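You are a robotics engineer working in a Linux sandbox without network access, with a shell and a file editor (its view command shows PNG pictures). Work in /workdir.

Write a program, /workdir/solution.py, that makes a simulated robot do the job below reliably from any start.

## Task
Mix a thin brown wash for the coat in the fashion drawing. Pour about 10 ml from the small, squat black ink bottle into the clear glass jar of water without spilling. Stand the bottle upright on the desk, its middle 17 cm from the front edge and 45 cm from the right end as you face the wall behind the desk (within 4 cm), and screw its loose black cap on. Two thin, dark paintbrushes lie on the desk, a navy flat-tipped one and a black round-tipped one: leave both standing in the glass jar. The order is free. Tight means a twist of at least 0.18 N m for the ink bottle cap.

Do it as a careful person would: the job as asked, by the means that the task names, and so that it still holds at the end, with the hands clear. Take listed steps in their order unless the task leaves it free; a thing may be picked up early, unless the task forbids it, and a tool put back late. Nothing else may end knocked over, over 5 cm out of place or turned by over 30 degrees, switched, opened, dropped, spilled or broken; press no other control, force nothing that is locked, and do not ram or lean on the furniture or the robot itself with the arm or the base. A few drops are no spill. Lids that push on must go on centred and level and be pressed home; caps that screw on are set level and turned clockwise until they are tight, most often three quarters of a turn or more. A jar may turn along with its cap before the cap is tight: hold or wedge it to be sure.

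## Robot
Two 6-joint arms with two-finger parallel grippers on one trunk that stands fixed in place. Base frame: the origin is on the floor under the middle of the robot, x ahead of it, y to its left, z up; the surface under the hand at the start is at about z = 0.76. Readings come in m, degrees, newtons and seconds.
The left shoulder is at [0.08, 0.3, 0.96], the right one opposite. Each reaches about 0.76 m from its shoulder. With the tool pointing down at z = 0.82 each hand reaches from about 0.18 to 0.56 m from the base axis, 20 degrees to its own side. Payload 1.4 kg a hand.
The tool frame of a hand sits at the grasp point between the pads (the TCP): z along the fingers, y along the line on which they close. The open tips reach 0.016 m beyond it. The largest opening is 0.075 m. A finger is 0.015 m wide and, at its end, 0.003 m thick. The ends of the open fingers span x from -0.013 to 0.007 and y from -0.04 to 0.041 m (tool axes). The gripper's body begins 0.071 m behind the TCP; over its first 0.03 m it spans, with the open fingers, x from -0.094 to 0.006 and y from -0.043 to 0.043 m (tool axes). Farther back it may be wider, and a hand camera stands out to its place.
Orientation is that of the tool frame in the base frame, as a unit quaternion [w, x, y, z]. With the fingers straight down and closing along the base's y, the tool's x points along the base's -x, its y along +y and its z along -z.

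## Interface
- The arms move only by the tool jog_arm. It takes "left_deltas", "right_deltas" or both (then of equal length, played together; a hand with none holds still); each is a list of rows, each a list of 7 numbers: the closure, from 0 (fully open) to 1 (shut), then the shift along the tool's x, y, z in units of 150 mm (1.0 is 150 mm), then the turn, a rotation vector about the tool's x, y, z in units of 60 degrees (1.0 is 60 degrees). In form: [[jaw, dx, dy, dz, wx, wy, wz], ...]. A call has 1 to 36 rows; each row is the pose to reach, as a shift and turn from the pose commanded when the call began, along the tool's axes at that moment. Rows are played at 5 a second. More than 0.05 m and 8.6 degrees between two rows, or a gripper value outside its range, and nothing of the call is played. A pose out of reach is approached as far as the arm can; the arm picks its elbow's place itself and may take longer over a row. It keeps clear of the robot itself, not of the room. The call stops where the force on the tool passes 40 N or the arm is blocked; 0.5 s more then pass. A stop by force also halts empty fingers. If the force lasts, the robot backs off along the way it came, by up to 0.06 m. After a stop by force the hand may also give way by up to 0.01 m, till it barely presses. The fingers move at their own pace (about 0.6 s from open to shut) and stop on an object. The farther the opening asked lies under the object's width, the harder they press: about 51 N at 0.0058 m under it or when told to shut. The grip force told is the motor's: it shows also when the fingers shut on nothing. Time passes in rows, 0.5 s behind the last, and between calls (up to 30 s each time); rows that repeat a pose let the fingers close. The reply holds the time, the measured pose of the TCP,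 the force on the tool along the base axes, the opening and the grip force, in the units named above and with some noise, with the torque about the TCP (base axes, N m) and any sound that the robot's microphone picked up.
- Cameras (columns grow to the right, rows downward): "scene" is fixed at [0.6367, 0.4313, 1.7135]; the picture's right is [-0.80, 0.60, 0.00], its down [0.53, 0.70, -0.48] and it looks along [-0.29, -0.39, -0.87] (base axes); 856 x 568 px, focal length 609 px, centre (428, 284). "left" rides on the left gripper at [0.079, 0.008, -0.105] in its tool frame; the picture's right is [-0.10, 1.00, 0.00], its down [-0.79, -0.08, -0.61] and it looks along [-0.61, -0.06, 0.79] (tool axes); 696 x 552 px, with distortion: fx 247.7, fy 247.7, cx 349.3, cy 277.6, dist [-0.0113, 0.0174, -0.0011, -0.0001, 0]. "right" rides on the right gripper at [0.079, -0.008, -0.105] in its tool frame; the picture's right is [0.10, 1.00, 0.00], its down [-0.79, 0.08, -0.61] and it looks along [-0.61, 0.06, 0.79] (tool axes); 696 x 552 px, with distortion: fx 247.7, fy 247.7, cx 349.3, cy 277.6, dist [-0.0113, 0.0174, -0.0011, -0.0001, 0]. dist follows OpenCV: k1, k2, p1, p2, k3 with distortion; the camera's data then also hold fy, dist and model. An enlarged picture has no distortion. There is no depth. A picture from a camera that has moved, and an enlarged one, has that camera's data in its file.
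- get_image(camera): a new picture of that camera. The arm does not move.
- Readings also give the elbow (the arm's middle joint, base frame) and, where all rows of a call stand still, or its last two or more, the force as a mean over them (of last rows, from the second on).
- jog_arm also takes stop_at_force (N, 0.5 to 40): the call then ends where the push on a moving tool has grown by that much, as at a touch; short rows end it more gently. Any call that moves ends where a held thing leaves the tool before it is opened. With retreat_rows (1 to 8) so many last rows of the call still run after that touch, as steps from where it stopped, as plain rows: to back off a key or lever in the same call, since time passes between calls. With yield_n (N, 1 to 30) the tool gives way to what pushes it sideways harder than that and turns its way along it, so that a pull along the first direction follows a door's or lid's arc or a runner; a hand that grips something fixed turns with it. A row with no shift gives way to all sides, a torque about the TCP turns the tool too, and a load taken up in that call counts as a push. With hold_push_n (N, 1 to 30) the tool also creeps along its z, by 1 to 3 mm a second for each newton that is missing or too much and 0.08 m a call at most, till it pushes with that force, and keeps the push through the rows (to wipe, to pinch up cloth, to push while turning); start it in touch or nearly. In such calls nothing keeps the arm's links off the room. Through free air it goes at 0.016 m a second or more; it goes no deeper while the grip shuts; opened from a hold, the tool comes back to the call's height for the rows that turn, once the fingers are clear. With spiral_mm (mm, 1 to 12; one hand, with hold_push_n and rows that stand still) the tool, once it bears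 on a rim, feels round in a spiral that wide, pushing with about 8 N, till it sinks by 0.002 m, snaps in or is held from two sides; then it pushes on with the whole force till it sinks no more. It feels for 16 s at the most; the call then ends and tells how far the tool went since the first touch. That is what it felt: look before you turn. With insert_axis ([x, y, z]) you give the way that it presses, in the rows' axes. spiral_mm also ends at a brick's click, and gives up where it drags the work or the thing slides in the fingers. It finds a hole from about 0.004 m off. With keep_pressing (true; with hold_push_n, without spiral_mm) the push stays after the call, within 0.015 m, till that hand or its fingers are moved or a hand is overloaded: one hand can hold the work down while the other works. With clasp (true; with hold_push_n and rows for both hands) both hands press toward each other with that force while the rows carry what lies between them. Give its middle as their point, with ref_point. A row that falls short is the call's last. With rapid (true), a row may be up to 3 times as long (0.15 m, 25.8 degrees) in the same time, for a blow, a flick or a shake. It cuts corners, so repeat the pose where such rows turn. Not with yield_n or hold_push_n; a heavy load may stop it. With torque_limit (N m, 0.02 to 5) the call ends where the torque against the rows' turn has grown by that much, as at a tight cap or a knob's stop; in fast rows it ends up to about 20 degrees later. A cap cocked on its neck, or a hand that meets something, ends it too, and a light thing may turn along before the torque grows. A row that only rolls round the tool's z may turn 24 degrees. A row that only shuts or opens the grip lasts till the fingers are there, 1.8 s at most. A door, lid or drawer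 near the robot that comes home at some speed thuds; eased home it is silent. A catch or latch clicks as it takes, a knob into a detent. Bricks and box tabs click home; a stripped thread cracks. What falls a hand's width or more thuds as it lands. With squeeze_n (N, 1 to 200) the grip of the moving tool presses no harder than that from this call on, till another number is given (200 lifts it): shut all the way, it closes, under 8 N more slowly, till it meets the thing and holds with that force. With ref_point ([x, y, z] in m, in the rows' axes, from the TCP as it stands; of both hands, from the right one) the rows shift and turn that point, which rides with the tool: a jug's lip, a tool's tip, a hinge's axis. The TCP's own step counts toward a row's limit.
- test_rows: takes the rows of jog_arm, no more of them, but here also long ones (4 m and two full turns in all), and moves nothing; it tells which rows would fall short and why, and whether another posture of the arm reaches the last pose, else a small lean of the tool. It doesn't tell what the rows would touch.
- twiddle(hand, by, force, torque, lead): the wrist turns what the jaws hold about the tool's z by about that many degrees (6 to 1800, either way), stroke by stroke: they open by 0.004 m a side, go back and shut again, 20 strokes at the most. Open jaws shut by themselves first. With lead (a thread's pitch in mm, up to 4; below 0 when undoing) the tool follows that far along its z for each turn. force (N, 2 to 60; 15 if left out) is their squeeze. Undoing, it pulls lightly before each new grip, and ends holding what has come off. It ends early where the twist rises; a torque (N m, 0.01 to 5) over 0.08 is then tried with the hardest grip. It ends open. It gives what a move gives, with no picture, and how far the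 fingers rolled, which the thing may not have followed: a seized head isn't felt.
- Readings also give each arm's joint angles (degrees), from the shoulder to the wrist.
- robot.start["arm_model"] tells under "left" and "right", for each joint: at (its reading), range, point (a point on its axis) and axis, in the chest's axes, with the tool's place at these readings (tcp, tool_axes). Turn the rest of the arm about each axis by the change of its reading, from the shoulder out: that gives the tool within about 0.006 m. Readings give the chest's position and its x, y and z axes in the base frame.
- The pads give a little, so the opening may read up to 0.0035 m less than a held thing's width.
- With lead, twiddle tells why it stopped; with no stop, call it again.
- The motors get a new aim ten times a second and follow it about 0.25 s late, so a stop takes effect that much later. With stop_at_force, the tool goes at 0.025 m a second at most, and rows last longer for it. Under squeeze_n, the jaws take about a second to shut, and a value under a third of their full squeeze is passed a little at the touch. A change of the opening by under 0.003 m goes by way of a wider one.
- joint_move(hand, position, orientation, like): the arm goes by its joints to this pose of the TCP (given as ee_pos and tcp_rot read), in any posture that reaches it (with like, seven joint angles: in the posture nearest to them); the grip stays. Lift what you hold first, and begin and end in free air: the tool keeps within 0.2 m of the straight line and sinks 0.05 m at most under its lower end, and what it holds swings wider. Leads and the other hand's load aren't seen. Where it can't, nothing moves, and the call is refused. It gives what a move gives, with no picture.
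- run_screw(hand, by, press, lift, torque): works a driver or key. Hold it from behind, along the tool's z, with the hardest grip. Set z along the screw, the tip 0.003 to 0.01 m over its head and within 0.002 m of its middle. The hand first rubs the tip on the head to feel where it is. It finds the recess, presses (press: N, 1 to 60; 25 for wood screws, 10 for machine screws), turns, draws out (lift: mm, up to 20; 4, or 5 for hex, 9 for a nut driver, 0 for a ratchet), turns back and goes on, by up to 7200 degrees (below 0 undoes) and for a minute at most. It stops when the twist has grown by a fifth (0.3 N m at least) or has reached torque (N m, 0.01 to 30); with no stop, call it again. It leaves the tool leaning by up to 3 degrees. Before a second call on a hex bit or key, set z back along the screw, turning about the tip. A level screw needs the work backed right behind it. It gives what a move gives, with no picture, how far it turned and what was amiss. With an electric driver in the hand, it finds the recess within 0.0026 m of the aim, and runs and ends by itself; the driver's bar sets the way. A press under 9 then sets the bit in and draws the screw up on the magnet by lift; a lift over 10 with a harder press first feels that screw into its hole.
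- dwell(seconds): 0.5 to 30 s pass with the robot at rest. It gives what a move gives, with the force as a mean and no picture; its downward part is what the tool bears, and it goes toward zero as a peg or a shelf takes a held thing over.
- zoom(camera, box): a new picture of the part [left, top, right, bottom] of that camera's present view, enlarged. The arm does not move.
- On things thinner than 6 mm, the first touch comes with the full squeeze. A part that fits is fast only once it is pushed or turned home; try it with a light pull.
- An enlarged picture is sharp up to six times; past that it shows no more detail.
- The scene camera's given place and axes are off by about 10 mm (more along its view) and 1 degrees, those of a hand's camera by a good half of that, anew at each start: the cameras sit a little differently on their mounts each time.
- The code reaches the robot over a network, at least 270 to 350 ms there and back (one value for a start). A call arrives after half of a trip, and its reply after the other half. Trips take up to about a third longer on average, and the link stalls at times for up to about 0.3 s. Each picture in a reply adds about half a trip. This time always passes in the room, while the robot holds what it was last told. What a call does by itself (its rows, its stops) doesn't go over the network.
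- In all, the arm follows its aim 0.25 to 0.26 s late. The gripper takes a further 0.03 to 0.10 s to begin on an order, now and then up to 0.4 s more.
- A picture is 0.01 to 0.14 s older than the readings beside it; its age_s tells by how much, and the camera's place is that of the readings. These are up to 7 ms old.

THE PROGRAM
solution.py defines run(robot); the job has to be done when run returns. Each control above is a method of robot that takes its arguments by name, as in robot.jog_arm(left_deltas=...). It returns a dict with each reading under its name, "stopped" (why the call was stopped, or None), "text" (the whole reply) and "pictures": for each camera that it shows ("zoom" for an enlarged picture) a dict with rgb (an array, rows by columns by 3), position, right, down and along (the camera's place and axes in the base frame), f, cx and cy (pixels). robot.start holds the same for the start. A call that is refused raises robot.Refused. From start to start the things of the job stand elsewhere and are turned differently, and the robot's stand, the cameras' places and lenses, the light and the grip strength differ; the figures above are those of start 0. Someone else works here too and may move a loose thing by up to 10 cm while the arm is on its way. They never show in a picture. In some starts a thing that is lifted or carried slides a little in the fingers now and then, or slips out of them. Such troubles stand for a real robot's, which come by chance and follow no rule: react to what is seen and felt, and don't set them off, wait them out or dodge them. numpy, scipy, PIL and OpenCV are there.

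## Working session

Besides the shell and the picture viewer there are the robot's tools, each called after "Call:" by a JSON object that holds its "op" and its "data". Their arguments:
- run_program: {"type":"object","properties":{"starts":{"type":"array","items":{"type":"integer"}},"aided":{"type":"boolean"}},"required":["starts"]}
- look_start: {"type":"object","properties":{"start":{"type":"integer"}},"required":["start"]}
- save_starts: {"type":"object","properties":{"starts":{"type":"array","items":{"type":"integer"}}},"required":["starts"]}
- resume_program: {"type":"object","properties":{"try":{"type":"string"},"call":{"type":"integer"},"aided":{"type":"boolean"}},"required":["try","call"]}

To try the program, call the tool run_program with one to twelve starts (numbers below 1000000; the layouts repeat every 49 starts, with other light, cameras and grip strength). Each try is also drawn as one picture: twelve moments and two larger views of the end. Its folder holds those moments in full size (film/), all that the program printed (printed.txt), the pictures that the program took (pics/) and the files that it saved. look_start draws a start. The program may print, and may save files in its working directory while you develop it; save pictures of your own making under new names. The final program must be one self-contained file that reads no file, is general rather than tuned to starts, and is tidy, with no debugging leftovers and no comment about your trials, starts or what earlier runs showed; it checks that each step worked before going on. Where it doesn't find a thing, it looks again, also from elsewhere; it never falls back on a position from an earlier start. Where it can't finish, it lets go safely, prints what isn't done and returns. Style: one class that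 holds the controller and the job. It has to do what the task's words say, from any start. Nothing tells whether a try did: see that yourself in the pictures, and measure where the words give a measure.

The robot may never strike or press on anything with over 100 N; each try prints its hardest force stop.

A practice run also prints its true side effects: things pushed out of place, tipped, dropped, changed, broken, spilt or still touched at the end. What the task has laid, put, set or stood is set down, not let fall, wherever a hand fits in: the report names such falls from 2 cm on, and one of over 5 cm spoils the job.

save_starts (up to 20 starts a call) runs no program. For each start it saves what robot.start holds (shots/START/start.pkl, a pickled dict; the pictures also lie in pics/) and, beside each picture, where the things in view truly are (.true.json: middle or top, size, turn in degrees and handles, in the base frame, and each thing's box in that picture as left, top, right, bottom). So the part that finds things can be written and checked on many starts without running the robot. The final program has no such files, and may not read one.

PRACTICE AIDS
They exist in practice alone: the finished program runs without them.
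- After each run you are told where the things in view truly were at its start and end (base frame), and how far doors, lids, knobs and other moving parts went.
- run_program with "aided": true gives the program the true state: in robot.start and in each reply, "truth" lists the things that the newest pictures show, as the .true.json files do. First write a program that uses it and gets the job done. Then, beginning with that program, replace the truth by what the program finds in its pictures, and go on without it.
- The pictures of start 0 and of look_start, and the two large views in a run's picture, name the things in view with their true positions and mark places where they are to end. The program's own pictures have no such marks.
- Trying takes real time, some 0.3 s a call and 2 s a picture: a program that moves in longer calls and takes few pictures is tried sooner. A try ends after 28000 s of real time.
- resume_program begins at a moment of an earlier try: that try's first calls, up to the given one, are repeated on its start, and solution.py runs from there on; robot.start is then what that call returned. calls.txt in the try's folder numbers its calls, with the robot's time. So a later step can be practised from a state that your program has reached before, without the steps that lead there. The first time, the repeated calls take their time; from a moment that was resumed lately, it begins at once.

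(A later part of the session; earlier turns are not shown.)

```bash
cd /workdir && cat src/50_control*
```

```text
class InkWash:
    """The controller and the job."""

    def __init__(self, robot):
        self.robot = robot
        self.now = robot.start
        self.errors = {hand: ERROR_MEAN.copy() for hand in SIDE}
        self.aim = {hand: self.joints(hand) for hand in SIDE}
        self.press = {hand: 0.0 for hand in SIDE}
        self.command = dict(self.aim)                        # the aim and the lead for the press together
        self.adrift = {hand: True for hand in SIDE}          # whether the command is only guessed
        self.slack = {hand: 0.0 for hand in SIDE}
        self.jaw = {hand: OPEN for hand in SIDE}
        self.held = {hand: None for hand in SIDE}            # a thing's name and its pose in the tool frame
        self.random = np.random.default_rng(0)
        self.lenses = robot.start['pictures']
        self.scene = make_view(self.lenses['scene']).T
        self.plan = make_plan((0.1, -0.66), (0.88, 0.66), 0.001)
        self.reference = None
        self.fixes = []                                      # where hand cameras were located against the desk
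        self.tips = {}
        self.desk = None
        self.posts = {}                                      # upright obstacles: centre, radius, top
        self.floor = HIGH_FLOOR
        self.where = {}                                      # the poses of the things on the desk
        self.level = None                                    # the height of the water's surface
        self.standing = {}                                   # the poses of the brushes in the jar, from its foot
        self.gaps = None                                     # the distance to clutter, on the grid
        self.done = set()
        self.pours = 0
        self.turned = 0                                      # how far the cap has been screwed on
        self.troubled = False

    # ------------------------------------------------------------ where the arms are

    def call(self, name, **arguments):
        reply = getattr(self.robot, name)(**arguments)
        if 'left_ee_pos' in reply:
            self.now = reply
        return reply

    def joints(self, hand):
        """The joint readings, sharpened with the finer reading of the TCP."""
        j, s = self.now[hand + '_joint angles'], SIDE[hand]
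        q = np.array([-s * j[0], j[1], j[3], j[4], -s * (j[5] - 90), -s * j[6]])
        p = forward(hand, q + np.r_[np.zeros((1, 6)), 0.01 * np.eye(6)])[:, :3, 3]
        J = (p[1:] - p[0]).T / 0.01
        return q + J.T @ np.linalg.solve(J @ J.T + 0.003 ** 2 * np.eye(3), self.now[hand + '_ee_pos'] - p[0])

    def opening(self, hand):
        return self.now[hand + '_opening']

    @staticmethod
    def foot(hand, errors):
        return pose(p=errors[15:] / 1000) @ pivot(turned(errors[12:15]), shoulder(hand))

    def true_chain(self, hand, q, errors=None, slack=None):
        errors = self.errors[hand] if errors is None else errors
        slack = self.slack[hand] if slack is None else slack
        q = q + errors[:6] + sag(hand, q) + np.multiply.outer(slack, np.eye(6)[0])
        foot = self.foot(hand, errors)
        return [foot @ frame for frame in chain(hand, q)]

    def tcp(self, hand):
        return self.true_chain(hand, self.joints(hand))[-1]

    def mount(self, hand, errors=None):
        errors = self.errors[hand] if errors is None else errors
        return camera_mount(hand) @ pose(turned(errors[6:9]), errors[9:12] / 1000)

    def camera(self, hand):
        return self.tcp(hand) @ self.mount(hand)

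    def solve(self, hand, T):
        """The joint readings at which the TCP truly is at T."""
        q = inverse(hand, inv(self.foot(hand, self.errors[hand])) @ T)
        return q - self.errors[hand][:6] - sag(hand, q) - self.slack[hand] * np.eye(6)[0]

    # ------------------------------------------------------------ free room

    def load(self, hand, loaded=True):
        """What a hand carries, as balls in the tool frame."""
        if not (loaded and self.held[hand]):
            return np.zeros((0, 4))
        balls = COVERS[self.held[hand].name]
        return np.c_[apply(self.held[hand].T, balls[:, :1] * EZ), balls[:, 1]]

    def balls(self, hand, q, opening=None, loaded=True):
        """Centres and radii of balls that cover a hand's load, the hand and its arm."""
        own = hand_balls(hand, self.opening(hand) if opening is None else opening)
        return cover(self.true_chain(hand, q), np.r_[self.load(hand, loaded), own])

    def room(self, hand, q, opening=None, ignore=(), loaded=True, other=None):
        """The least distance from an arm to anything, for each set of joint angles. The 'other' arm and posts
        may be ignored by name, the 'desk' as far as fingers and load are concerned, and 'fingers' among themselves."""
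        q, opening = np.atleast_2d(q), self.opening(hand) if opening is None else opening
        result = np.full(len(q), -1.0)
        others, other_radii = self.balls(OTHER[hand], self.joints(OTHER[hand]) if other is None else other, None, loaded)
        for chunk in np.array_split(np.nonzero(joint_room(q) > 0)[0], 1 + len(q) // 400):
            if not len(chunk):
                continue
            p, radius = self.balls(hand, q[chunk], opening, loaded)
            d = trunk_distance(p)
            near = np.nonzero((d - radius).min(1) < 0.1)[0]
            frames = chain(hand, q[chunk])
            elbow = frames[2][:, None, :3, 3] - shoulder(hand)
            own = p[:, :-len(ARM_BALLS)] - shoulder(hand)
            share = np.clip((own * elbow).sum(-1) / (elbow * elbow).sum(-1), -0.3, 1)[..., None]
            d[:, :-len(ARM_BALLS)] = np.minimum(d[:, :-len(ARM_BALLS)], np.linalg.norm(own - share * elbow, axis=-1) - 0.065)
            high = ('desk' in ignore) * (len(self.load(hand, loaded)) + len(finger_points(0)))
            d[:, high:] = np.minimum(d[:, high:], p[:, high:, 2] - self.floor)
            if self.desk is not None:
                local = apply(inv(self.desk), p)
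                for box in KEEP_OUT:
                    d = np.minimum(d, box_distance(local, *box))
            for name, post in self.posts.items():
                if name not in ignore:
                    d = np.minimum(d, post_distance(p, *post))
            d = (d - radius).min(-1)
            d[near] = np.minimum(d[near], guard_distance(hand, q[chunk[near]], opening))
            d = np.minimum(d, (inv(frames[0]) @ frames[3])[:, 0, 3] - 0.04)      # the wrist stays ahead of the shoulder
            if 'other' not in ignore:
                sizes = radius[:, None] + other_radii
                sizes[sizes == 0] -= 'fingers' in ignore
                for k in np.nonzero(box_distance(p, others.min(0), others.max(0)).min(-1) < 0.13)[0]:
                    d[k] = min(d[k], (cdist(p[k], others) - sizes).min() - 0.005)
            result[chunk] = d
        return result

    @staticmethod
    def joint_line(a, b):
        return np.linspace(a, b, 2 + int(np.abs(b - a).max() / 1.5))

    def line(self, hand, A, B):
        steps = max(np.linalg.norm(B[:3, 3] - A[:3, 3]) / 0.005, np.linalg.norm(turn_of(B[:3, :3] @ A[:3, :3].T)) / 2)
        return self.solve(hand, between(A, B, 1 + int(steps)))

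    def level_line(self, hand, a, b):
        """A straight line between two sets of joint angles, turning about the vertical the way the joints would."""
        poses = self.true_chain(hand, self.joint_line(a, b))[-1]
        swing = wrap(np.diff(heading_of(poses[:, :3, 1]))).sum()
        middle = pose(rot(EZ, swing / 2) @ poses[0, :3, :3], poses[[0, -1], :3, 3].mean(0))
        return np.r_[self.line(hand, poses[0], middle), self.line(hand, middle, poses[-1])]

    def leeway(self, hand, path):
        """The least room along a path, apart from its ends, near which it may come as close as they are."""
        if joint_room(path).min() <= 0 or np.abs(np.diff(path, axis=0)).max() > 12:
            return -1.0
        room = self.room(hand, path)
        run = np.r_[0, np.cumsum(np.linalg.norm(np.diff(forward(hand, path)[:, :3, 3], axis=0), axis=1))]
        need = np.minimum(room[0] + 0.15 * run, room[-1] + 0.15 * (run[-1] - run)) - 0.002
        return room[room < need].min(initial=1.0)

    def posture_between(self, a, b):
        return a + (b - a) * self.random.uniform(0, 1, 6) + self.random.normal(0, (15, 12, 12, 20, 15, 25))

    def detours(self, hand, begin, goal):
        """Stops on the way through a narrow place, found by growing a tree of free moves from either end."""
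        trees = [[[begin]], [[goal]]]
        for _ in range(1500):
            aim, reached = self.posture_between(begin, goal), []
            for tree in trees:
                stops = min(tree, key=lambda stops: np.abs(stops[-1] - aim).sum())
                line = self.joint_line(stops[-1], aim)
                room = self.room(hand, line)
                count = np.argmin(np.r_[room >= min(room[0], 0.006), False])
                if count > 3:
                    tree.append(stops + [line[count - 1]])
                    if count == len(line):
                        reached.append(tree[-1])
            if len(reached) == 2:
                yield reached[0][1:] + reached[1][-2:0:-1]

    def route(self, hand, goal, level=False):
        """A free path to the goal's joint angles: low with a load, else above the jar's height if it can be.
        A level one turns the load only about the vertical."""
        begin = self.joints(hand)
        A, B = self.true_chain(hand, begin)[-1], self.true_chain(hand, goal)[-1]

        def join(stops):
            return np.concatenate([self.level_line(hand, a, b) if level else self.joint_line(a, b)
                                   for a, b in zip(stops, stops[1:])])

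        def raised(T, q, height, inward):
            to_foot = unit((shoulder(hand) - T[:3, 3]) * (1, 1, 0))
            for more in (0, 0.03, 0.06):
                up = self.solve(hand, shifted(T, max(height - T[2, 3], 0) * EZ + (inward + more) * to_foot))
                if joint_room(up) > 1:
                    return up
            return q

        def options():
            low = self.held[hand] or np.linalg.norm(B[:2, 3] - A[:2, 3]) < 0.08
            for height in DESK + np.array([0, 7, 10, 13, 17, 21, 25] if low else [17, 21, 25, 13, 9, 0]) / 100:
                for inward in (0, 0.04):
                    yield [raised(A, begin, height, inward), raised(B, goal, height, inward)]
            for _ in range(400 if level else 60):
                height, inward = DESK + self.random.uniform(0.03, 0.24, 2), self.random.uniform(0, 0.08, 2)
                first, last = raised(A, begin, height[0], inward[0]), raised(B, goal, height[1], inward[1])
                if level:
                    halfway = self.true_chain(hand, (first + last) / 2)[-1]
                    R = rot(EZ, heading_of(halfway[:3, 1]) - heading_of(A[:3, 1])) @ A[:3, :3]
                    middle = self.solve(hand, pose(R, halfway[:3, 3] + self.random.normal(0, (0.08, 0.08, 0.03))))
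                else:
                    middle = self.posture_between(first, last)
                if joint_room(middle) > 0:
                    yield [first, middle, last]
            if not level:
                yield from self.detours(hand, begin, goal)

        margin, best = 0.012 if self.held[hand] else 0.025, None
        most = np.clip(self.room(hand, [begin, goal]).min() - 0.002, 0, 0.004)
        for k, stops in enumerate(options()):
            path = join([begin, *stops, goal])
            leeway = self.leeway(hand, path)
            if leeway > most:
                most, best = leeway, path
            if best is not None and most >= margin * min(1, 30 / (k + 16)):
                break
        return best

    # ------------------------------------------------------------ moving

    def send(self, hand, aims, jaws=None, press=None, **options):
        """Plays joint angles as rows. The soft joints are led on by what a load, or pressing down, bends them."""
        if self.adrift[hand]:
            self.anchor(hand)
        aims = np.array(aims)
        jaws = np.full(len(aims), self.jaw[hand]) if jaws is None else jaws
        forces = np.linspace(self.press[hand], self.press[hand] if press is None else press, len(aims) + 1)[1:]
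        weight = WEIGHTS.get(self.held[hand].name, 0) if self.held[hand] else 0
        commands = aims + (forces[:, None] - weight) * bending(hand, aims)
        steps = inv(forward(hand, self.command[hand])) @ forward(hand, commands)
        rows = np.c_[1 - np.clip(jaws, 0, OPEN) / OPEN, steps[:, :3, 3] / 0.15, turn_of(steps[:, :3, :3]) / 60]
        before = self.joints(hand)
        reply = self.call('jog_arm', **{hand + '_deltas': rows.tolist()}, **options)
        self.jaw[hand], self.press[hand], self.aim[hand], self.command[hand] = jaws[-1], forces[-1], aims[-1], commands[-1]
        for step in np.diff(np.r_[before[0], aims[2:-4, 0], self.joints(hand)[0]]):
            self.slack[hand] = float(np.clip(self.slack[hand] - step, -SLACK, SLACK))
        self.adrift[hand] = bool(reply['stopped']) or np.abs(self.lead(hand)).max() > 4 + forces[-1] / 3
        if self.adrift[hand]:
            self.aim[hand] = self.joints(hand)
        return reply

    def lead(self, hand):
        """How far the joints' aim is ahead of them."""
        return self.aim[hand] - self.joints(hand)

    def anchor(self, hand):
        """Makes the commanded pose known again, by commanding the present one outright."""
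        q = self.joints(hand)
        T = forward(hand, q)
        x, y, z, w = Rotation.from_matrix(T[:3, :3]).as_quat()
        try:
            self.call('joint_move', hand=hand, position=T[:3, 3].tolist(), orientation=[w, x, y, z])
        except self.robot.Refused:
            pass
        self.aim[hand], self.command[hand], self.press[hand], self.adrift[hand] = q, q, 0.0, False

    def follow(self, hand, path, speed=1.0, **options):
        """Runs along a path of joint angles, easing in and out and leading each joint by its friction."""
        if self.adrift[hand]:
            self.anchor(hand)
        T = forward(hand, path)
        run = np.maximum(np.linalg.norm(np.diff(T[:, :3, 3], axis=0), axis=1) / 0.032,
                         np.linalg.norm(turn_of(T[1:, :3, :3] @ inv(T[:-1])[:, :3, :3]), axis=1) / 6.5)
        run = np.r_[0, np.cumsum(np.maximum(run, np.abs(np.diff(path, axis=0)).max(1) / 8) + 1e-6)] / speed
        count = int(np.ceil(run[-1])) + 2
        pace = np.minimum(np.minimum(np.arange(1, count + 1), np.arange(count, 0, -1)) / 2.0, 1)
        marks = np.cumsum(pace) / pace.sum() * run[-1]
        stops = np.stack([np.interp(marks, run, path[:, j]) for j in range(6)], -1)
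        lead, last, aims = self.lead(hand), path[0].copy(), []
        for q in stops:
            moved = np.abs(q - last) > 0.08
            way = np.sign(q - last)
            kept = np.clip(lead * way, 0.5 * FRICTION, 1.3 * FRICTION)
            lead = np.where(moved, way * np.where(lead * way > 0, kept, 0.75 * FRICTION), lead)
            last = np.where(moved, q, last)
            aims.append(np.clip(q + lead, LIMITS[:, 0] - 3, LIMITS[:, 1]))
        for part in np.array_split(np.array(aims), 1 + (len(aims) - 1) // 36):
            reply = self.send(hand, part, **options)
            if self.adrift[hand]:
                return reply['stopped'] or 'it fell short'
        return None

    def settle(self, hand, T, tolerance=0.0008, point=np.zeros(3)):
        """Creeps against the joints' friction till a point of the tool is where the pose T has it."""
        for _ in range(7):
            q = self.joints(hand)
            true = self.true_chain(hand, q + np.r_[np.zeros((1, 6)), 0.01 * np.eye(6)])[-1]
            miss = apply(T, point) - apply(true[0], point)
            twist = turn_of(T[:3, :3] @ true[0, :3, :3].T)
            if np.linalg.norm(miss) < tolerance and np.linalg.norm(twist) < 1000 * tolerance:
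                break
            J = np.c_[(apply(true[1:], point) - apply(true[0], point)) * 1000,
                      turn_of(true[1:, :3, :3] @ true[0, :3, :3].T) * 0.7].T / 0.01
            lead = self.lead(hand)
            cost = np.full(6, 0.3)
            for _ in range(3):
                step = np.linalg.solve(J.T @ J + np.diag(cost), J.T @ np.r_[miss * 1000, twist * 0.7])
                cost = np.where(step * lead < 0, np.maximum(cost, 2.5), cost)
            way = np.sign(step)
            lead = np.where(np.abs(step) > 0.04, way * np.maximum(lead * way + 0.03, 0.7 * FRICTION) + step, lead)
            lead = np.clip(lead, -1.5 - 2 * FRICTION, 1.5 + 2 * FRICTION)
            if self.send(hand, [np.clip(q + lead, LIMITS[:, 0] - 3, LIMITS[:, 1])])['stopped']:
                break
        return np.linalg.norm(apply(T, point) - apply(self.tcp(hand), point))

    def travel(self, hand, goal, level=False, speed=1.0):
        """Goes through free room to joint angles or to a pose."""
        goal = self.solve(hand, goal) if np.ndim(goal) == 2 else goal
        path = self.route(hand, goal, level) if joint_room(goal) > 0 else None
        if path is None:
            raise RuntimeError(f'the {hand} hand finds no free way')
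        stopped = self.follow(hand, path, speed)
        if stopped:
            raise RuntimeError(f'the {hand} hand was stopped: {stopped}')

    def slide(self, hand, T, speed=0.4, tolerance=None, point=np.zeros(3), **options):
        """Goes straight to a pose nearby; tells why it was stopped, if it was."""
        path = self.line(hand, self.tcp(hand), T)
        if np.isnan(path).any():
            goal = self.solve(hand, T)
            if np.isnan(goal).any():
                raise RuntimeError(f'the {hand} hand cannot reach that far')
            path = self.joint_line(self.joints(hand), goal)
        stopped = self.follow(hand, np.clip(path, LIMITS[:, 0] - 3, LIMITS[:, 1]), speed, **options)
        if tolerance and not stopped:
            self.settle(hand, T, tolerance, point)
        return stopped

    def grip(self, hand, opening, force=200, rows=3):
        """Opens or shuts the fingers where they are; gives the opening reached."""
        self.send(hand, [self.aim[hand]] * rows, np.full(rows, opening), squeeze_n=force)
        return self.opening(hand)
```

```bash
cd /workdir && cat src/60_survey*
```

```text
    # ------------------------------------------------------------ looking

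    def mask_arms(self, view, hands=SIDE):
        """Marks the pixels that the arms may cover."""
        covered = np.zeros(view.clear.shape, np.uint8)
        for hand in hands:
            centres, radii = self.balls(hand, self.joints(hand))
            depths = (centres - view.T[:3, 3]) @ view.T[:3, 2]
            for uv, radius, depth in zip(project(view, centres), radii, depths):
                if depth > 0.02 and uv[0] > -9000:
                    size = int(view.f * (radius + 0.012) / depth * 1.15)
                    cv2.circle(covered, (int(uv[0]), int(uv[1])), size, 1, -1)
        view.clear &= covered == 0

    def mask_own_hand(self, view, hand):
        """Marks the pixels that the camera's own gripper covers."""
        local = SimpleNamespace(**{**vars(view), 'T': self.mount(hand)})
        fingers = finger_points(self.opening(hand))
        body = np.stack(grid((-0.1, -0.04, 0.008), (-0.07, 0, 0.07), (-0.06, -0.09, -0.105)), -1)
        covered = np.zeros(view.clear.shape, np.uint8)
        for part in (fingers[fingers[:, 1] < 0], fingers[fingers[:, 1] > 0], body):
            uv = project(local, part) if len(part) else np.zeros((0, 2))
            if np.any(uv[:, 0] > -9000):
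                cv2.fillConvexPoly(covered, cv2.convexHull(uv[uv[:, 0] > -9000].astype(np.int32)), 1)
        size = 2 * int(view.f / 90) + 1
        view.clear &= cv2.dilate(covered, np.ones((size, size), np.uint8)) == 0

    def zoom(self, camera, T, points, least):
        """An enlarged picture around points, at least so many pixels of the whole view wide."""
        whole = make_view(self.lenses[camera], T)
        uv = project(whole, np.atleast_2d(points))
        uv = uv[uv[:, 0] > -9000]
        size = np.array(whole.rgb.shape[1::-1])
        if not len(uv):
            return None
        low, high = np.clip(uv.min(0), 0, size), np.clip(uv.max(0), 0, size)
        if np.any(uv.max(0) < 8) or np.any(uv.min(0) > size - 8):
            return None
        half = size / 2 * min(max(((high - low) / size).max(), least / size[0]), 1)
        middle = np.clip((low + high) / 2, half, size - half)
        box = [int(v) for v in np.r_[middle - half, middle + half]]
        view = make_view(self.call('zoom', camera=camera, box=box)['pictures']['zoom'], T)
        view.hand = camera if camera in SIDE else None
        self.mask_arms(view, [hand for hand in SIDE if hand != camera])
        if view.hand:
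            self.mask_own_hand(view, camera)
        return view

    def look(self, hand, rough=False):
        """A picture of a hand's camera. Where it shows enough of the desk, it adds to the arm's calibration."""
        picture = self.call('get_image', camera=hand)['pictures'][hand]
        view = make_view(picture, self.camera(hand))
        view.hand = hand
        self.mask_arms(view, [OTHER[hand]])
        self.mask_own_hand(view, hand)
        view.fix = locate(view, self.plan, self.reference, rough)
        if view.fix:
            view.fix.hand, view.fix.q, view.fix.slack = hand, self.joints(hand), self.slack[hand]
            self.fixes.append(view.fix)
            if not rough:
                self.fit_arms()
        return view

    def scene_tiles(self):
        """The desk within reach, as enlarged pictures of the scene camera."""
        tiles = []
        for x, y in zip(*grid((0.3, 0.66), (-0.42, 0.0, 0.42))):
            corners = on_desk(np.stack(grid((x - 0.19, x + 0.19), (y - 0.22, y + 0.22)), -1))
            tiles.append(self.zoom('scene', self.scene, corners, 140))
        return [tile for tile in tiles if tile is not None]

    def draw_reference(self, tiles):
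        total, count = 0, 0
        for tile in tiles:
            tile.T = self.scene
            pattern, mask = grain(tile, self.plan)
            total, count = total + pattern, count + mask
        self.reference = (total / np.maximum(count, 1)).astype(np.float32)

    # ------------------------------------------------------------ calibration

    def arm_misfit(self, hand, errors, carry=lambda T: T):
        """How far an arm with these errors is from explaining its camera's fixes, in standard deviations."""
        misfit = [(errors - ERROR_MEAN) / ERROR_SPREAD]
        mount, fixes = self.mount(hand, errors), [fix for fix in self.fixes if fix.hand == hand]
        if fixes:
            q, slack = np.array([fix.q for fix in fixes]), np.array([fix.slack for fix in fixes])
            model = self.true_chain(hand, q, errors, slack)[-1] @ mount
            seen = carry(np.array([fix.T for fix in fixes]))
            off = np.c_[turn_of(seen[:, :3, :3] @ inv(model)[:, :3, :3]), (seen - model)[:, :3, 3] * 1000]
            misfit.append((off / np.hypot([fix.spread for fix in fixes], (0.08,) * 3 + (0.35,) * 3)).ravel())
        if hand in self.tips:
            tips = apply(inv(mount), FINGER_TIPS)
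            misfit.append((tips / tips[:, 2:] - self.tips[hand])[:, :2].ravel() / 0.003)
        return np.concatenate(misfit)

    def fit_arms(self):
        for hand in SIDE:
            self.errors[hand] = least_squares(lambda errors: self.arm_misfit(hand, errors), self.errors[hand],
                                              loss='soft_l1', f_scale=2, x_scale=ERROR_SPREAD, max_nfev=8).x

    def calibrate(self):
        """Finds the scene camera's true pose and the errors of both arms from the fixes."""
        seen = [(fix.points - self.scene[:3, 3]) @ self.scene[:3, :3] for fix in self.fixes]

        def refit(tilt):
            scene = nudged(self.scene, np.r_[tilt, 0, 0, 0, 0])
            return scene, [fit_camera(fix.T, fix.directions, hit(scene, s)) for fix, s in zip(self.fixes, seen)]

        tilt = least_squares(lambda t: np.concatenate([fit[1] for fit in refit(t - 1)[1]] + [(t - 1) * 0.3]),
                             np.ones(2), loss='soft_l1', f_scale=0.4, diff_step=0.02, max_nfev=8).x - 1
        self.scene, fits = refit(tilt)
        for fix, fit in zip(self.fixes, fits):
            fix.T = fit[0]
        centre = on_desk(self.scene[:3, 3])

        def carried(x, T):
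            R = rot(EZ, x[2])
            return pose(R @ T[..., :3, :3],
                        centre + (1 + x[3] / 1000) * (T[..., :3, 3] - centre) @ R.T + np.r_[x[:2], 0] / 1000)

        def misfit(x):
            return np.concatenate([x[:4] / (12, 12, 1.2, 20)] + [self.arm_misfit(hand, errors, lambda T: carried(x, T))
                                                                 for hand, errors in zip(SIDE, np.split(x[4:], 2))])

        x = least_squares(misfit, np.r_[np.zeros(4), ERROR_MEAN, ERROR_MEAN], max_nfev=15).x
        x = least_squares(misfit, x, loss='soft_l1', f_scale=2, max_nfev=15).x
        self.errors = dict(zip(SIDE, np.split(x[4:], 2)))
        self.scene = carried(x, self.scene)
        for fix in self.fixes:
            fix.T = carried(x, fix.T)

    def park(self, hand):
        """Draws an arm back to its own side, out of the cameras' way."""
        postures = np.array([(SIDE[hand] * 58, *bends, 0, 0.0) for bends in ((-5, 112, 38), (-20, 135, 25))])
        parked = postures[np.argmax(np.minimum(self.room(hand, postures, OPEN, ('other',), False), 0))]
        if np.abs(self.joints(hand) - parked).max() > 3:
            self.jaw[hand] = self.jaw[hand] if self.held[hand] else OPEN
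            self.travel(hand, parked)

    def park_both(self, first):
        """Draws both arms back; the second goes first if it is in the way."""
        try:
            self.park(first)
        except RuntimeError:
            self.park(OTHER[first])
            self.park(first)
        self.park(OTHER[first])

    def survey_postures(self, hand, count):
        """Varied postures from which a hand's camera sees much of the desk's grain."""
        n = 2500
        place = np.c_[self.random.uniform((0.22, -0.6), (0.68, 0.6), (n, 2)), self.random.uniform(0.92, 1.0, n)]
        heading = heading_of(place - shoulder(hand)) + self.random.uniform(-90, 90, n)
        R = leaning(heading, self.random.uniform(0, 60, n)) @ rot(EZ, self.random.uniform(-180, 180, n))
        q = self.solve(hand, pose(R, place))
        q = q[(joint_room(q) > 6) & (q[:, 2] > 48) & (q[:, 2] < 140) & (q[:, 1] > -30)]
        q = q[self.room(hand, q) > 0.03]
        known = ndimage.uniform_filter((self.reference != 0).astype(np.float32), 31)
        through = np.c_[np.stack(grid(np.linspace(-1.1, 1.1, 9), np.linspace(-1.0, -0.15, 5)), -1), np.ones(45)]
        share = []
        for T in self.true_chain(hand, q)[-1] @ self.mount(hand):
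            points = hit(T, through)
            near = ((through @ T[:3, :3].T)[:, 2] < 0) & (np.linalg.norm(points - T[:3, 3], axis=1) < 0.5)
            share.append(np.mean(near * sample(known, cells(self.plan, points))))
        share = np.array(share)
        if not len(q):
            return []
        q = q[share >= min(0.45, np.sort(share)[::-1][:40][-1])]
        scale = np.array([18, 18, 25, 25, 18, 55])
        chosen = [np.argmin(np.linalg.norm((q - np.median(q, 0)) / scale, axis=1))]
        while len(chosen) < min(count, len(q)):
            chosen.append(np.argmax(cdist(q / scale, q[chosen] / scale).min(1)))
        left, order = list(q[chosen]), [self.joints(hand)]
        while left:
            order.append(left.pop(int(np.argmin([np.abs(p - order[-1]).max() for p in left]))))
        return order[1:]

    def tour(self, hand, count, rough=False):
        """Pictures of a hand's camera from all over the desk."""
        views = []
        for q in self.survey_postures(hand, count):
            path = self.route(hand, q)
            if path is not None and not self.follow(hand, path):
                self.call('dwell', seconds=0.5)
                views.append(self.look(hand, rough=rough))
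        return views

    def survey(self):
        """Finds the desk, calibrates the cameras and the arms, and gives the pictures taken."""
        first, self.fixes = make_view(self.lenses['scene']), []
        self.desk = find_desk([first])[0]
        for hand in SIDE:
            self.anchor(hand)
            self.slide(hand, shifted(self.tcp(hand), 0.035 * EZ), speed=0.6)
            self.park(hand)
        whole = make_view(self.call('get_image', camera='scene')['pictures']['scene'], self.scene)
        self.desk = find_desk([first, whole])[0]
        tiles = self.scene_tiles()
        self.draw_reference(tiles)
        views = []
        for hand in SIDE:
            for count in (7, 6):
                views += [view for view in self.tour(hand, count, rough=True) if view.fix]
                if sum(view.hand == hand for view in views) >= 5:
                    break
            else:
                raise RuntimeError(f'the {hand} camera does not recognise the desk')
            self.tips[hand] = finger_tips([view for view in views if view.hand == hand], hand)
            self.park(hand)
        self.calibrate()
        self.draw_reference(tiles)
        whole.T = self.scene
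        for view in views:
            view.T = view.fix.T
        views = tiles + views
        self.desk, complete = find_desk([whole] + views)
        for hand in ('right', 'left'):
            if not complete:
                self.desk, complete = find_desk([whole] + views + self.tour(hand, 8))
                self.park(hand)
        return views
```

```bash
cd /workdir && cat src/70_handle*
```

```text
    # ------------------------------------------------------------ keeping track of the things

    def note(self, name, T):
        """Records where a thing stands or lies; None takes it off the desk."""
        self.where.pop(name, None)
        self.posts.pop(name, None)
        if T is not None:
            self.where[name] = T
            if name in POSTS:
                self.posts[name] = (T[:3, 3], *POSTS[name])
        for brush, stand in self.standing.items() if name == 'jar' and T is not None else ():
            for k, point in enumerate(apply(T @ stand, np.linspace(0.12, BRUSHES[brush][3], 5)[:, None] * EZ)):
                self.posts[brush, k] = (point, 0.007, point[2])

    def place(self, name):
        """Where a thing is; the desk is searched again if that is not known."""
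        if name not in self.where:
            self.look_around()
        if name not in self.where:
            raise RuntimeError(f'the {name} is not to be seen')
        return self.where[name][:3, 3]

    def shape(self, name):
        if name in BRUSHES:
            return rod(*BRUSHES[name][1:3])
        return CAP if name == 'cap' else CAPPED if 'cap on' in self.done else BOTTLE

    def take_stock(self, views):
        """Finds the things that the job still needs, and maps the clutter around them."""
        self.where.clear()
        water = find_jar(views, search_plan(self.desk, 0.002), self.level)
        if water is not None:
            self.level = self.level or water[2]
            self.note('jar', pose(p=on_desk(water)))
        hiding = [(self.place('jar'), JAR_RADIUS + 0.003, self.level + 0.003)] if 'jar' in self.where else []
        bottle = find_bottle(views, search_plan(self.desk, 0.002), self.shape('bottle'), hiding)
        if bottle is not None:
            self.note('bottle', pose(p=bottle))
            hiding.append(self.posts['bottle'])
        if 'cap on' not in self.done:
            self.note('cap', find_cap(views, search_plan(self.desk, 0.001), hiding))
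        lying_about = [name for name in BRUSHES if f'{name} in the jar' not in self.done]
        for name, T in find_brushes(views, search_plan(self.desk, 0.001, depth=0.44), lying_about, hiding).items():
            self.note(name, T)
        bare, known = from_above(views, self.plan, 0.004, ('desk',), hiding)
        x, y, _ = np.moveaxis(apply(inv(self.desk), self.plan.points), -1, 0)
        clutter = ndimage.binary_opening((bare < 0.5) & known)
        for centre, radius, _ in self.posts.values():
            clutter &= np.linalg.norm(self.plan.points - centre, axis=-1) > 1.2 * radius
        self.gaps = ndimage.distance_transform_edt(~clutter & (x > 0) & (y > 0)).astype(np.float32) * self.plan.step
        self.floor = LOW_FLOOR

    def look_around(self):
        """Searches the desk with all three cameras."""
        self.park_both('right')
        self.floor = HIGH_FLOOR
        views = self.scene_tiles()
        for hand in SIDE:
            views += self.tour(hand, 5)
            self.park(hand)
        self.take_stock(views)

    def observe(self, hand, point, taken=()):
        """A free hand's picture of a point from above, from another side than those taken; None if out of reach."""
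        n = 3000
        R = leaning(self.random.uniform(-180, 180, n), self.random.uniform(-20, 50, n))
        sight = unit(np.c_[self.random.normal(0, 0.45, (n, 2)), -np.ones(n)])
        cameras = point - sight * self.random.uniform(0.2, 0.3, (n, 1))
        poses = pose(R, cameras - R @ self.mount(hand)[:3, 3])
        seen = apply(inv(poses @ self.mount(hand)), point)
        centred = (np.abs(seen[:, 0]) < 0.7 * seen[:, 2]) & (np.abs(seen[:, 1] / seen[:, 2] + 0.45) < 0.25)
        centres, radii = self.balls(OTHER[hand], self.joints(OTHER[hand]), loaded=False)
        free = (np.linalg.norm(np.cross(centres - point, sight[centred, None]), axis=-1) - radii).min(1)
        score = self.ease(hand, poses[centred, None], least=0.03) + 2 * np.minimum(free / 0.06, 1)
        for view in taken:
            score += 3 * np.minimum(np.linalg.norm(sight[centred] - unit(point - view.T[:3, 3]), axis=1), 0.6)
        if not len(score) or score.max() < -9:
            return None
        self.travel(hand, poses[centred][np.argmax(score)])
        self.call('dwell', seconds=0.5)
        return self.look(hand)

    def surface(self):
        return on_desk(self.place('jar'), self.level - DESK)

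    def jar_pictures(self, helper):
        """Ever more pictures that show the jar: the scene camera's, then a free hand's or else the other hand's."""
        rim, views = self.surface() + WATER_RADIUS * rot(EZ, HEADINGS)[..., 0], []
        for k in range(3):
            if k == 0:
                view = self.zoom('scene', self.scene, around(self.surface(), 0.15), 140)
            else:
                view = self.observe(helper, self.surface(), views) or self.look(OTHER[helper])
                self.park(helper)
            if view is not None and shown(view, rim).mean() > 0.7:
                views.append(view)
                yield views

    def jar_in_place(self, helper):
        """Looks whether the jar still stands where it did; if it has been moved, its new place is noted."""
        before, views = self.surface(), []
        for views in self.jar_pictures(helper):
            water = find_jar(views, search_plan(self.desk, 0.002, before), self.level, [before])
            if water is not None and np.linalg.norm((water - before)[:2]) < 0.006:
                return True
            if water is not None and len(views) > 1:
                self.note('jar', pose(p=on_desk(water)))
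                return False
        if views:
            raise RuntimeError('the jar is not where it was')
        return True

    def close_up(self, hand, name, T, spread, reach=0.006):
        """A thing's pose as a hand's camera shows it enlarged; None if it is not about there."""
        balls = COVERS[name]
        corners = np.concatenate([around(apply(T, along * EZ), radius + 0.015) for along, radius in balls])
        view = self.zoom(hand, self.camera(hand), corners, 116)
        if view is None:
            return None
        T, support = fit_shape([view], T, self.shape(name), spread, reach, least=0.25)
        return T if support > 0.35 else None

    def recheck(self, hand, name):
        """Measures a thing on the desk anew from close by."""
        before = self.where[name]
        T = self.close_up(hand, name, before, (3, 0, 0, 0, 4, 1) if name in BRUSHES else (0, 0, 0, 5, 5, 1.5))
        if T is None or np.linalg.norm((T - before)[:3, 3]) > 0.012:
            raise RuntimeError(f'the {name} is not where it was')
        self.note(name, T)

    # ------------------------------------------------------------ choosing poses

    def ease(self, hand, poses, opening=None, ignore=(), least=0.002, **options):
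        """How comfortably an arm takes every pose of each row, up to 2; far below zero where it cannot."""
        q = self.solve(hand, poses)
        joints = joint_room(q).min(1)
        room, good = np.full(len(q), -1.0), joints > 2
        if good.any():
            each = self.room(hand, q[good].reshape(-1, 6), opening, ignore, **options)
            room[good] = each.reshape(good.sum(), -1).min(1)
        return np.where(room > least, np.minimum(joints / 15, 1) + np.minimum(room / (least + 0.023), 1), -99)

    def gap(self, points, ignore=()):
        """The free room on the desk around points."""
        gap = sample(self.gaps, cells(self.plan, points))
        for name, (centre, radius, _) in self.posts.items():
            if name not in ignore:
                gap = np.minimum(gap, np.linalg.norm((points - centre)[..., :2], axis=-1) - radius)
        return gap

    def grasps(self, name, leans, rolls=(0,)):
        """Tool poses for taking a thing off the desk, from all sides; for a brush also rolled about it."""
        place, T = self.place(name), self.where[name]
        if name in BRUSHES:
            back, lean, roll, along = grid((0, 180), leans, rolls, np.linspace(0.05, BRUSHES[name][2] - 0.014, 7))
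            R = rot(T[:3, 2], roll) @ leaning(heading_of(T[:3, 2]) + back, lean)
            return pinches(on_desk(apply(T, along[:, None] * EZ), 0.002), R)
        R = leaning(*grid(np.arange(-180, 180, 5), leans))
        return pinches(on_desk(place, 0.003), R) if name == 'cap' else pose(R, on_desk(place, 0.018) - R @ PAD)

    def best_grasp(self, hand, name, poses):
        """The score of the best grasp, and that grasp; fingers that would come down on clutter count against it."""
        opening = WIDTHS[name] + CLEARANCE
        points = apply(poses, finger_points(opening))
        low = points[..., 2] < DESK + 0.011
        crowded = (low * np.clip(1 - self.gap(points, [name]) / 0.003, 0, 1)).sum(1) / np.maximum(low.sum(1), 1)
        score = self.ease(hand, np.stack([poses, hover(poses)], 1), opening, ('desk', 'other', name))
        score -= 6 * np.abs(poses[:, 2, 1]) if name in BRUSHES else 4 * crowded
        elbow = np.nan_to_num(self.solve(hand, poses)[:, 2])
        score -= np.maximum(45 - elbow, 0) / 4               # a straight elbow has no reach to spare
        return score.max(), poses[np.argmax(score)]

    def best_stand(self, hand, held, spots, bonus):
        """The score of the best way to put a thing down, and the tool's pose for it. The bonus rates each spot
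        with the thing turned by each of the headings; other free spots are second best, the nearer the better."""
        others = self.free_spots(held.name)
        bonus = np.concatenate([np.broadcast_to(b.reshape(len(b), -1), (len(b), len(HEADINGS))).ravel()
                                for b in (bonus - bonus.max(), -5 - 8 * cdist(others, spots).min(1))])
        poses = placings(np.r_[spots, others]) @ held.rest @ inv(held.T)
        gap = self.gap(apply(poses @ held.T, COVERS[held.name][:, :1] * EZ), [held.name]) - COVERS[held.name][:, 1]
        rough = np.where(gap.min(1) > 0.002, np.minimum(joint_room(self.solve(hand, poses)) / 15, 1) + bonus, -99)
        rough[joint_room(self.solve(hand, hover(poses))) < 2] = -99
        best = np.argsort(-rough)[:400]
        score = self.ease(hand, np.stack([poses[best], hover(poses[best])], 1), WIDTHS[held.name] + 0.02,
                          ('desk', 'other', held.name), loaded=False)
        score += np.where(rough[best] > -50, bonus[best] + np.minimum(gap[best].min(1) / 0.02, 1), -99)
        return score.max(), poses[best[np.argmax(score)]]

    def free_spots(self, name):
        """Spots on the desk with room for a thing, on a grid through the bottle's goal."""
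        local = GOAL + np.stack(grid(np.arange(-5, 12), np.arange(-20, 40), [0]), -1) * 0.02
        spots = apply(self.desk, local)
        reach = cdist(spots[:, :2], [shoulder(hand)[:2] for hand in SIDE]).min(1)
        return spots[(self.gap(spots, [name]) > 0.035) & (reach < 0.6)]

    def sweeps(self, hand, spots):
        """For a hand that turns a cap over each spot: the heading to begin at, and how far it can turn from there."""
        headings = heading_of(spots - shoulder(hand))[:, None] + np.arange(105, -106, -15)
        poses = pose(leaning(headings, 0 * headings), spots[:, None] + 0.058 * EZ).reshape(-1, 4, 4)
        free = self.ease(hand, np.stack([poses, shifted(poses, 0.09 * EZ)], 1), 0.045, ('bottle', 'cap', 'other'),
                         0.012, loaded=False).reshape(headings.shape) > 0
        runs = free.astype(int)
        for k in range(runs.shape[1] - 2, -1, -1):
            runs[:, k] *= 1 + runs[:, k + 1]
        return headings[np.arange(len(spots)), runs.argmax(1)], 15.0 * (runs.max(1) - 1)

    def working_spots(self, hand, name):
        """Spots where a hand can work on a thing from above, and how good they are."""
        spots = self.free_spots(name)
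        reach = np.linalg.norm((spots - shoulder(hand))[:, :2], axis=1)
        spots, reach = spots[reach < 0.5], reach[reach < 0.5]
        bonus = self.sweeps(hand, spots)[1] / 70 - 5 * np.abs(reach - 0.37) if len(spots) else reach
        for other in {'bottle', 'cap'} & set(self.where) - {name}:
            bonus += 10 * np.minimum(np.linalg.norm(spots - self.place(other), axis=1) - 0.16, 0)
        return spots[bonus > 1], bonus[bonus > 1]

    # ------------------------------------------------------------ taking and leaving

    @staticmethod
    def grasped(name, T, tool, rest=None):
        """The record of a thing in the hand: its pose in the tool frame, and how it would rest at the origin."""
        held = between_pads(inv(tool) @ T)
        if rest is None:
            x = unit(np.cross(tool[:3, 1], T[:3, 2]))
            rest = pose(np.c_[x, np.cross(T[:3, 2], x), T[:3, 2]], T[2, 3] * EZ)
        return SimpleNamespace(name=name, T=held, reached=WIDTHS[name], rest=rest)

    def shut(self, hand, name, width):
        """Shuts the fingers on a thing of a known width."""
        reached = self.grip(hand, 0, SQUEEZES[name], 7)
        if not max(width - 0.005, 0.0008) < reached < width + 0.003:
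            self.grip(hand, min(width + 0.012, OPEN))
            raise RuntimeError(f'the {hand} hand has missed the {name}')

    def hold(self, hand, name, T, rest=None):
        """Takes hold of a thing at T; rest is its pose on the desk, if it is not lying there now."""
        self.shut(hand, name, WIDTHS[name])
        self.held[hand] = self.grasped(name, T, self.tcp(hand), rest)
        self.held[hand].reached = self.opening(hand)

    def holding(self, hand):
        """Whether a hand still has what it took."""
        if self.held[hand] and self.opening(hand) < max(0.4 * self.held[hand].reached, self.held[hand].reached - 0.008):
            self.held[hand] = None
        return self.held[hand] is not None

    def check_hold(self, hand):
        name = self.held[hand].name
        if not self.holding(hand):
            raise RuntimeError(f'the {name} has slipped out of the {hand} hand')

    def measure_held(self, hand):
        """Sees how far the bottle or the cap has slid between the fingers; tells whether it showed."""
        self.check_hold(hand)
        held = self.held[hand]
        if held.name in BRUSHES:
            return False
        T = self.close_up(hand, held.name, self.tcp(hand) @ held.T, (0.3, 0.3, 0, 4, 0.5, 4), 0.008)
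        if T is not None:
            held.T = pose(held.T[:3, :3], apply(inv(self.tcp(hand)), T[:3, 3]))
        return T is not None

    def approach(self, hand, name, grasp, opening, wait=None):
        """Brings a hand near a thing on the desk and looks again; gives the grasp as the thing then lies."""
        relative, wait = inv(self.where[name]) @ grasp, hover(grasp) if wait is None else wait
        self.jaw[hand] = opening
        self.travel(hand, wait)
        self.settle(hand, wait, 0.003)
        self.look(hand)
        self.recheck(hand, name)
        return self.where[name] @ relative

    def close_in(self, hand, name, grasp, opening):
        """Brings the open fingers to either side of a thing on the desk."""
        relative = inv(self.where[name]) @ grasp
        self.shift(hand, shifted(self.approach(hand, name, grasp, opening), 0.004 * EZ), tolerance=0.0012)
        if name not in BRUSHES:
            self.recheck(hand, name)
        self.shift(hand, self.where[name] @ relative, 0.15, tolerance=0.0008, point=TIP * EZ)

    def pick(self, hand, name, grasp):
        """Takes a thing off the desk; gives its pose in the tool frame as it was before the lift."""
        self.park(OTHER[hand])
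        self.jar_in_place(OTHER[hand])
        self.close_in(hand, name, grasp, WIDTHS[name] + CLEARANCE)
        if name in BRUSHES:                                  # so thin that the fingers have to touch the desk
            self.bear_down(hand, 2.5)
            self.bear_down(hand, 0)
        self.hold(hand, name, self.where[name])
        self.note(name, None)
        self.measure_held(hand)
        seat = self.held[hand].T
        self.shift(hand, lifted(self.tcp(hand)), 0.3)
        self.check_hold(hand)
        return seat

    def put(self, hand, spots, bonus):
        """Sets what a hand holds down on the best of the spots, or near them, and draws the hand back."""
        held = self.held[hand]
        score, T = self.best_stand(hand, held, spots, bonus)
        if score < -50:
            raise RuntimeError(f'the {hand} hand finds no place for the {held.name}')
        self.travel(hand, lifted(T), level=held.name == 'bottle', speed=0.7)
        before = held.T
        self.measure_held(hand)
        T = T @ before @ inv(held.T)
        self.shift(hand, shifted(T, 0.005 * EZ), 0.3, tolerance=0.0015)
        self.shift(hand, shifted(T, -0.001 * EZ), 0.1)
        self.bear_down(hand, 4)
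        self.bear_down(hand, 0.5)
        self.check_hold(hand)
        rest = self.tcp(hand) @ held.T
        self.let_go(hand)
        self.note(held.name, shifted(pose(rot(EZ, heading_of(rest[:3, 1]) - heading_of(held.rest[:3, 1]))) @ held.rest,
                                     rest[:3, 3] * (1, 1, 0)))
        self.shift(hand, hover(self.tcp(hand)))
        self.recheck(hand, held.name)

    def carry(self, name, spots, bonus):
        """Brings a thing to the best of the spots that a hand can take it to, or nearer to them."""
        if not len(spots):
            raise RuntimeError(f'there is no free place for the {name}')
        plans = [(-99, None, None)]
        for hand, lean in product(SIDE, (0, 15, 30, 42, 49, 54)):
            score, grasp = self.best_grasp(hand, name, self.grasps(name, [lean], (0, -5, 5)))
            if score > -9:
                score += self.best_stand(hand, self.grasped(name, self.where[name], grasp), spots, bonus)[0]
                plans.append((score - lean / 100, hand, grasp))
        score, hand, grasp = max(plans, key=lambda plan: plan[0])
        if score < -50:
            raise RuntimeError(f'the {name} cannot be brought to its place')
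        self.pick(hand, name, grasp)
        self.put(hand, spots, bonus)

    def bear_down(self, hand, force):
        """Changes the force with which a hand presses down; it eases off where it has got to."""
        aim = self.aim[hand] if force > self.press[hand] else self.joints(hand)
        self.send(hand, [aim] * (3 + int(abs(force - self.press[hand]) / 4)), press=force)

    def let_go(self, hand):
        self.grip(hand, WIDTHS[self.held[hand].name] + 0.02, rows=4)
        self.held[hand] = None
        if self.press[hand]:
            self.bear_down(hand, 0)

    def shift(self, hand, T, speed=0.4, **options):
        stopped = self.slide(hand, T, speed, **options)
        if stopped:
            raise RuntimeError(f'the {hand} hand was stopped: {stopped}')
```

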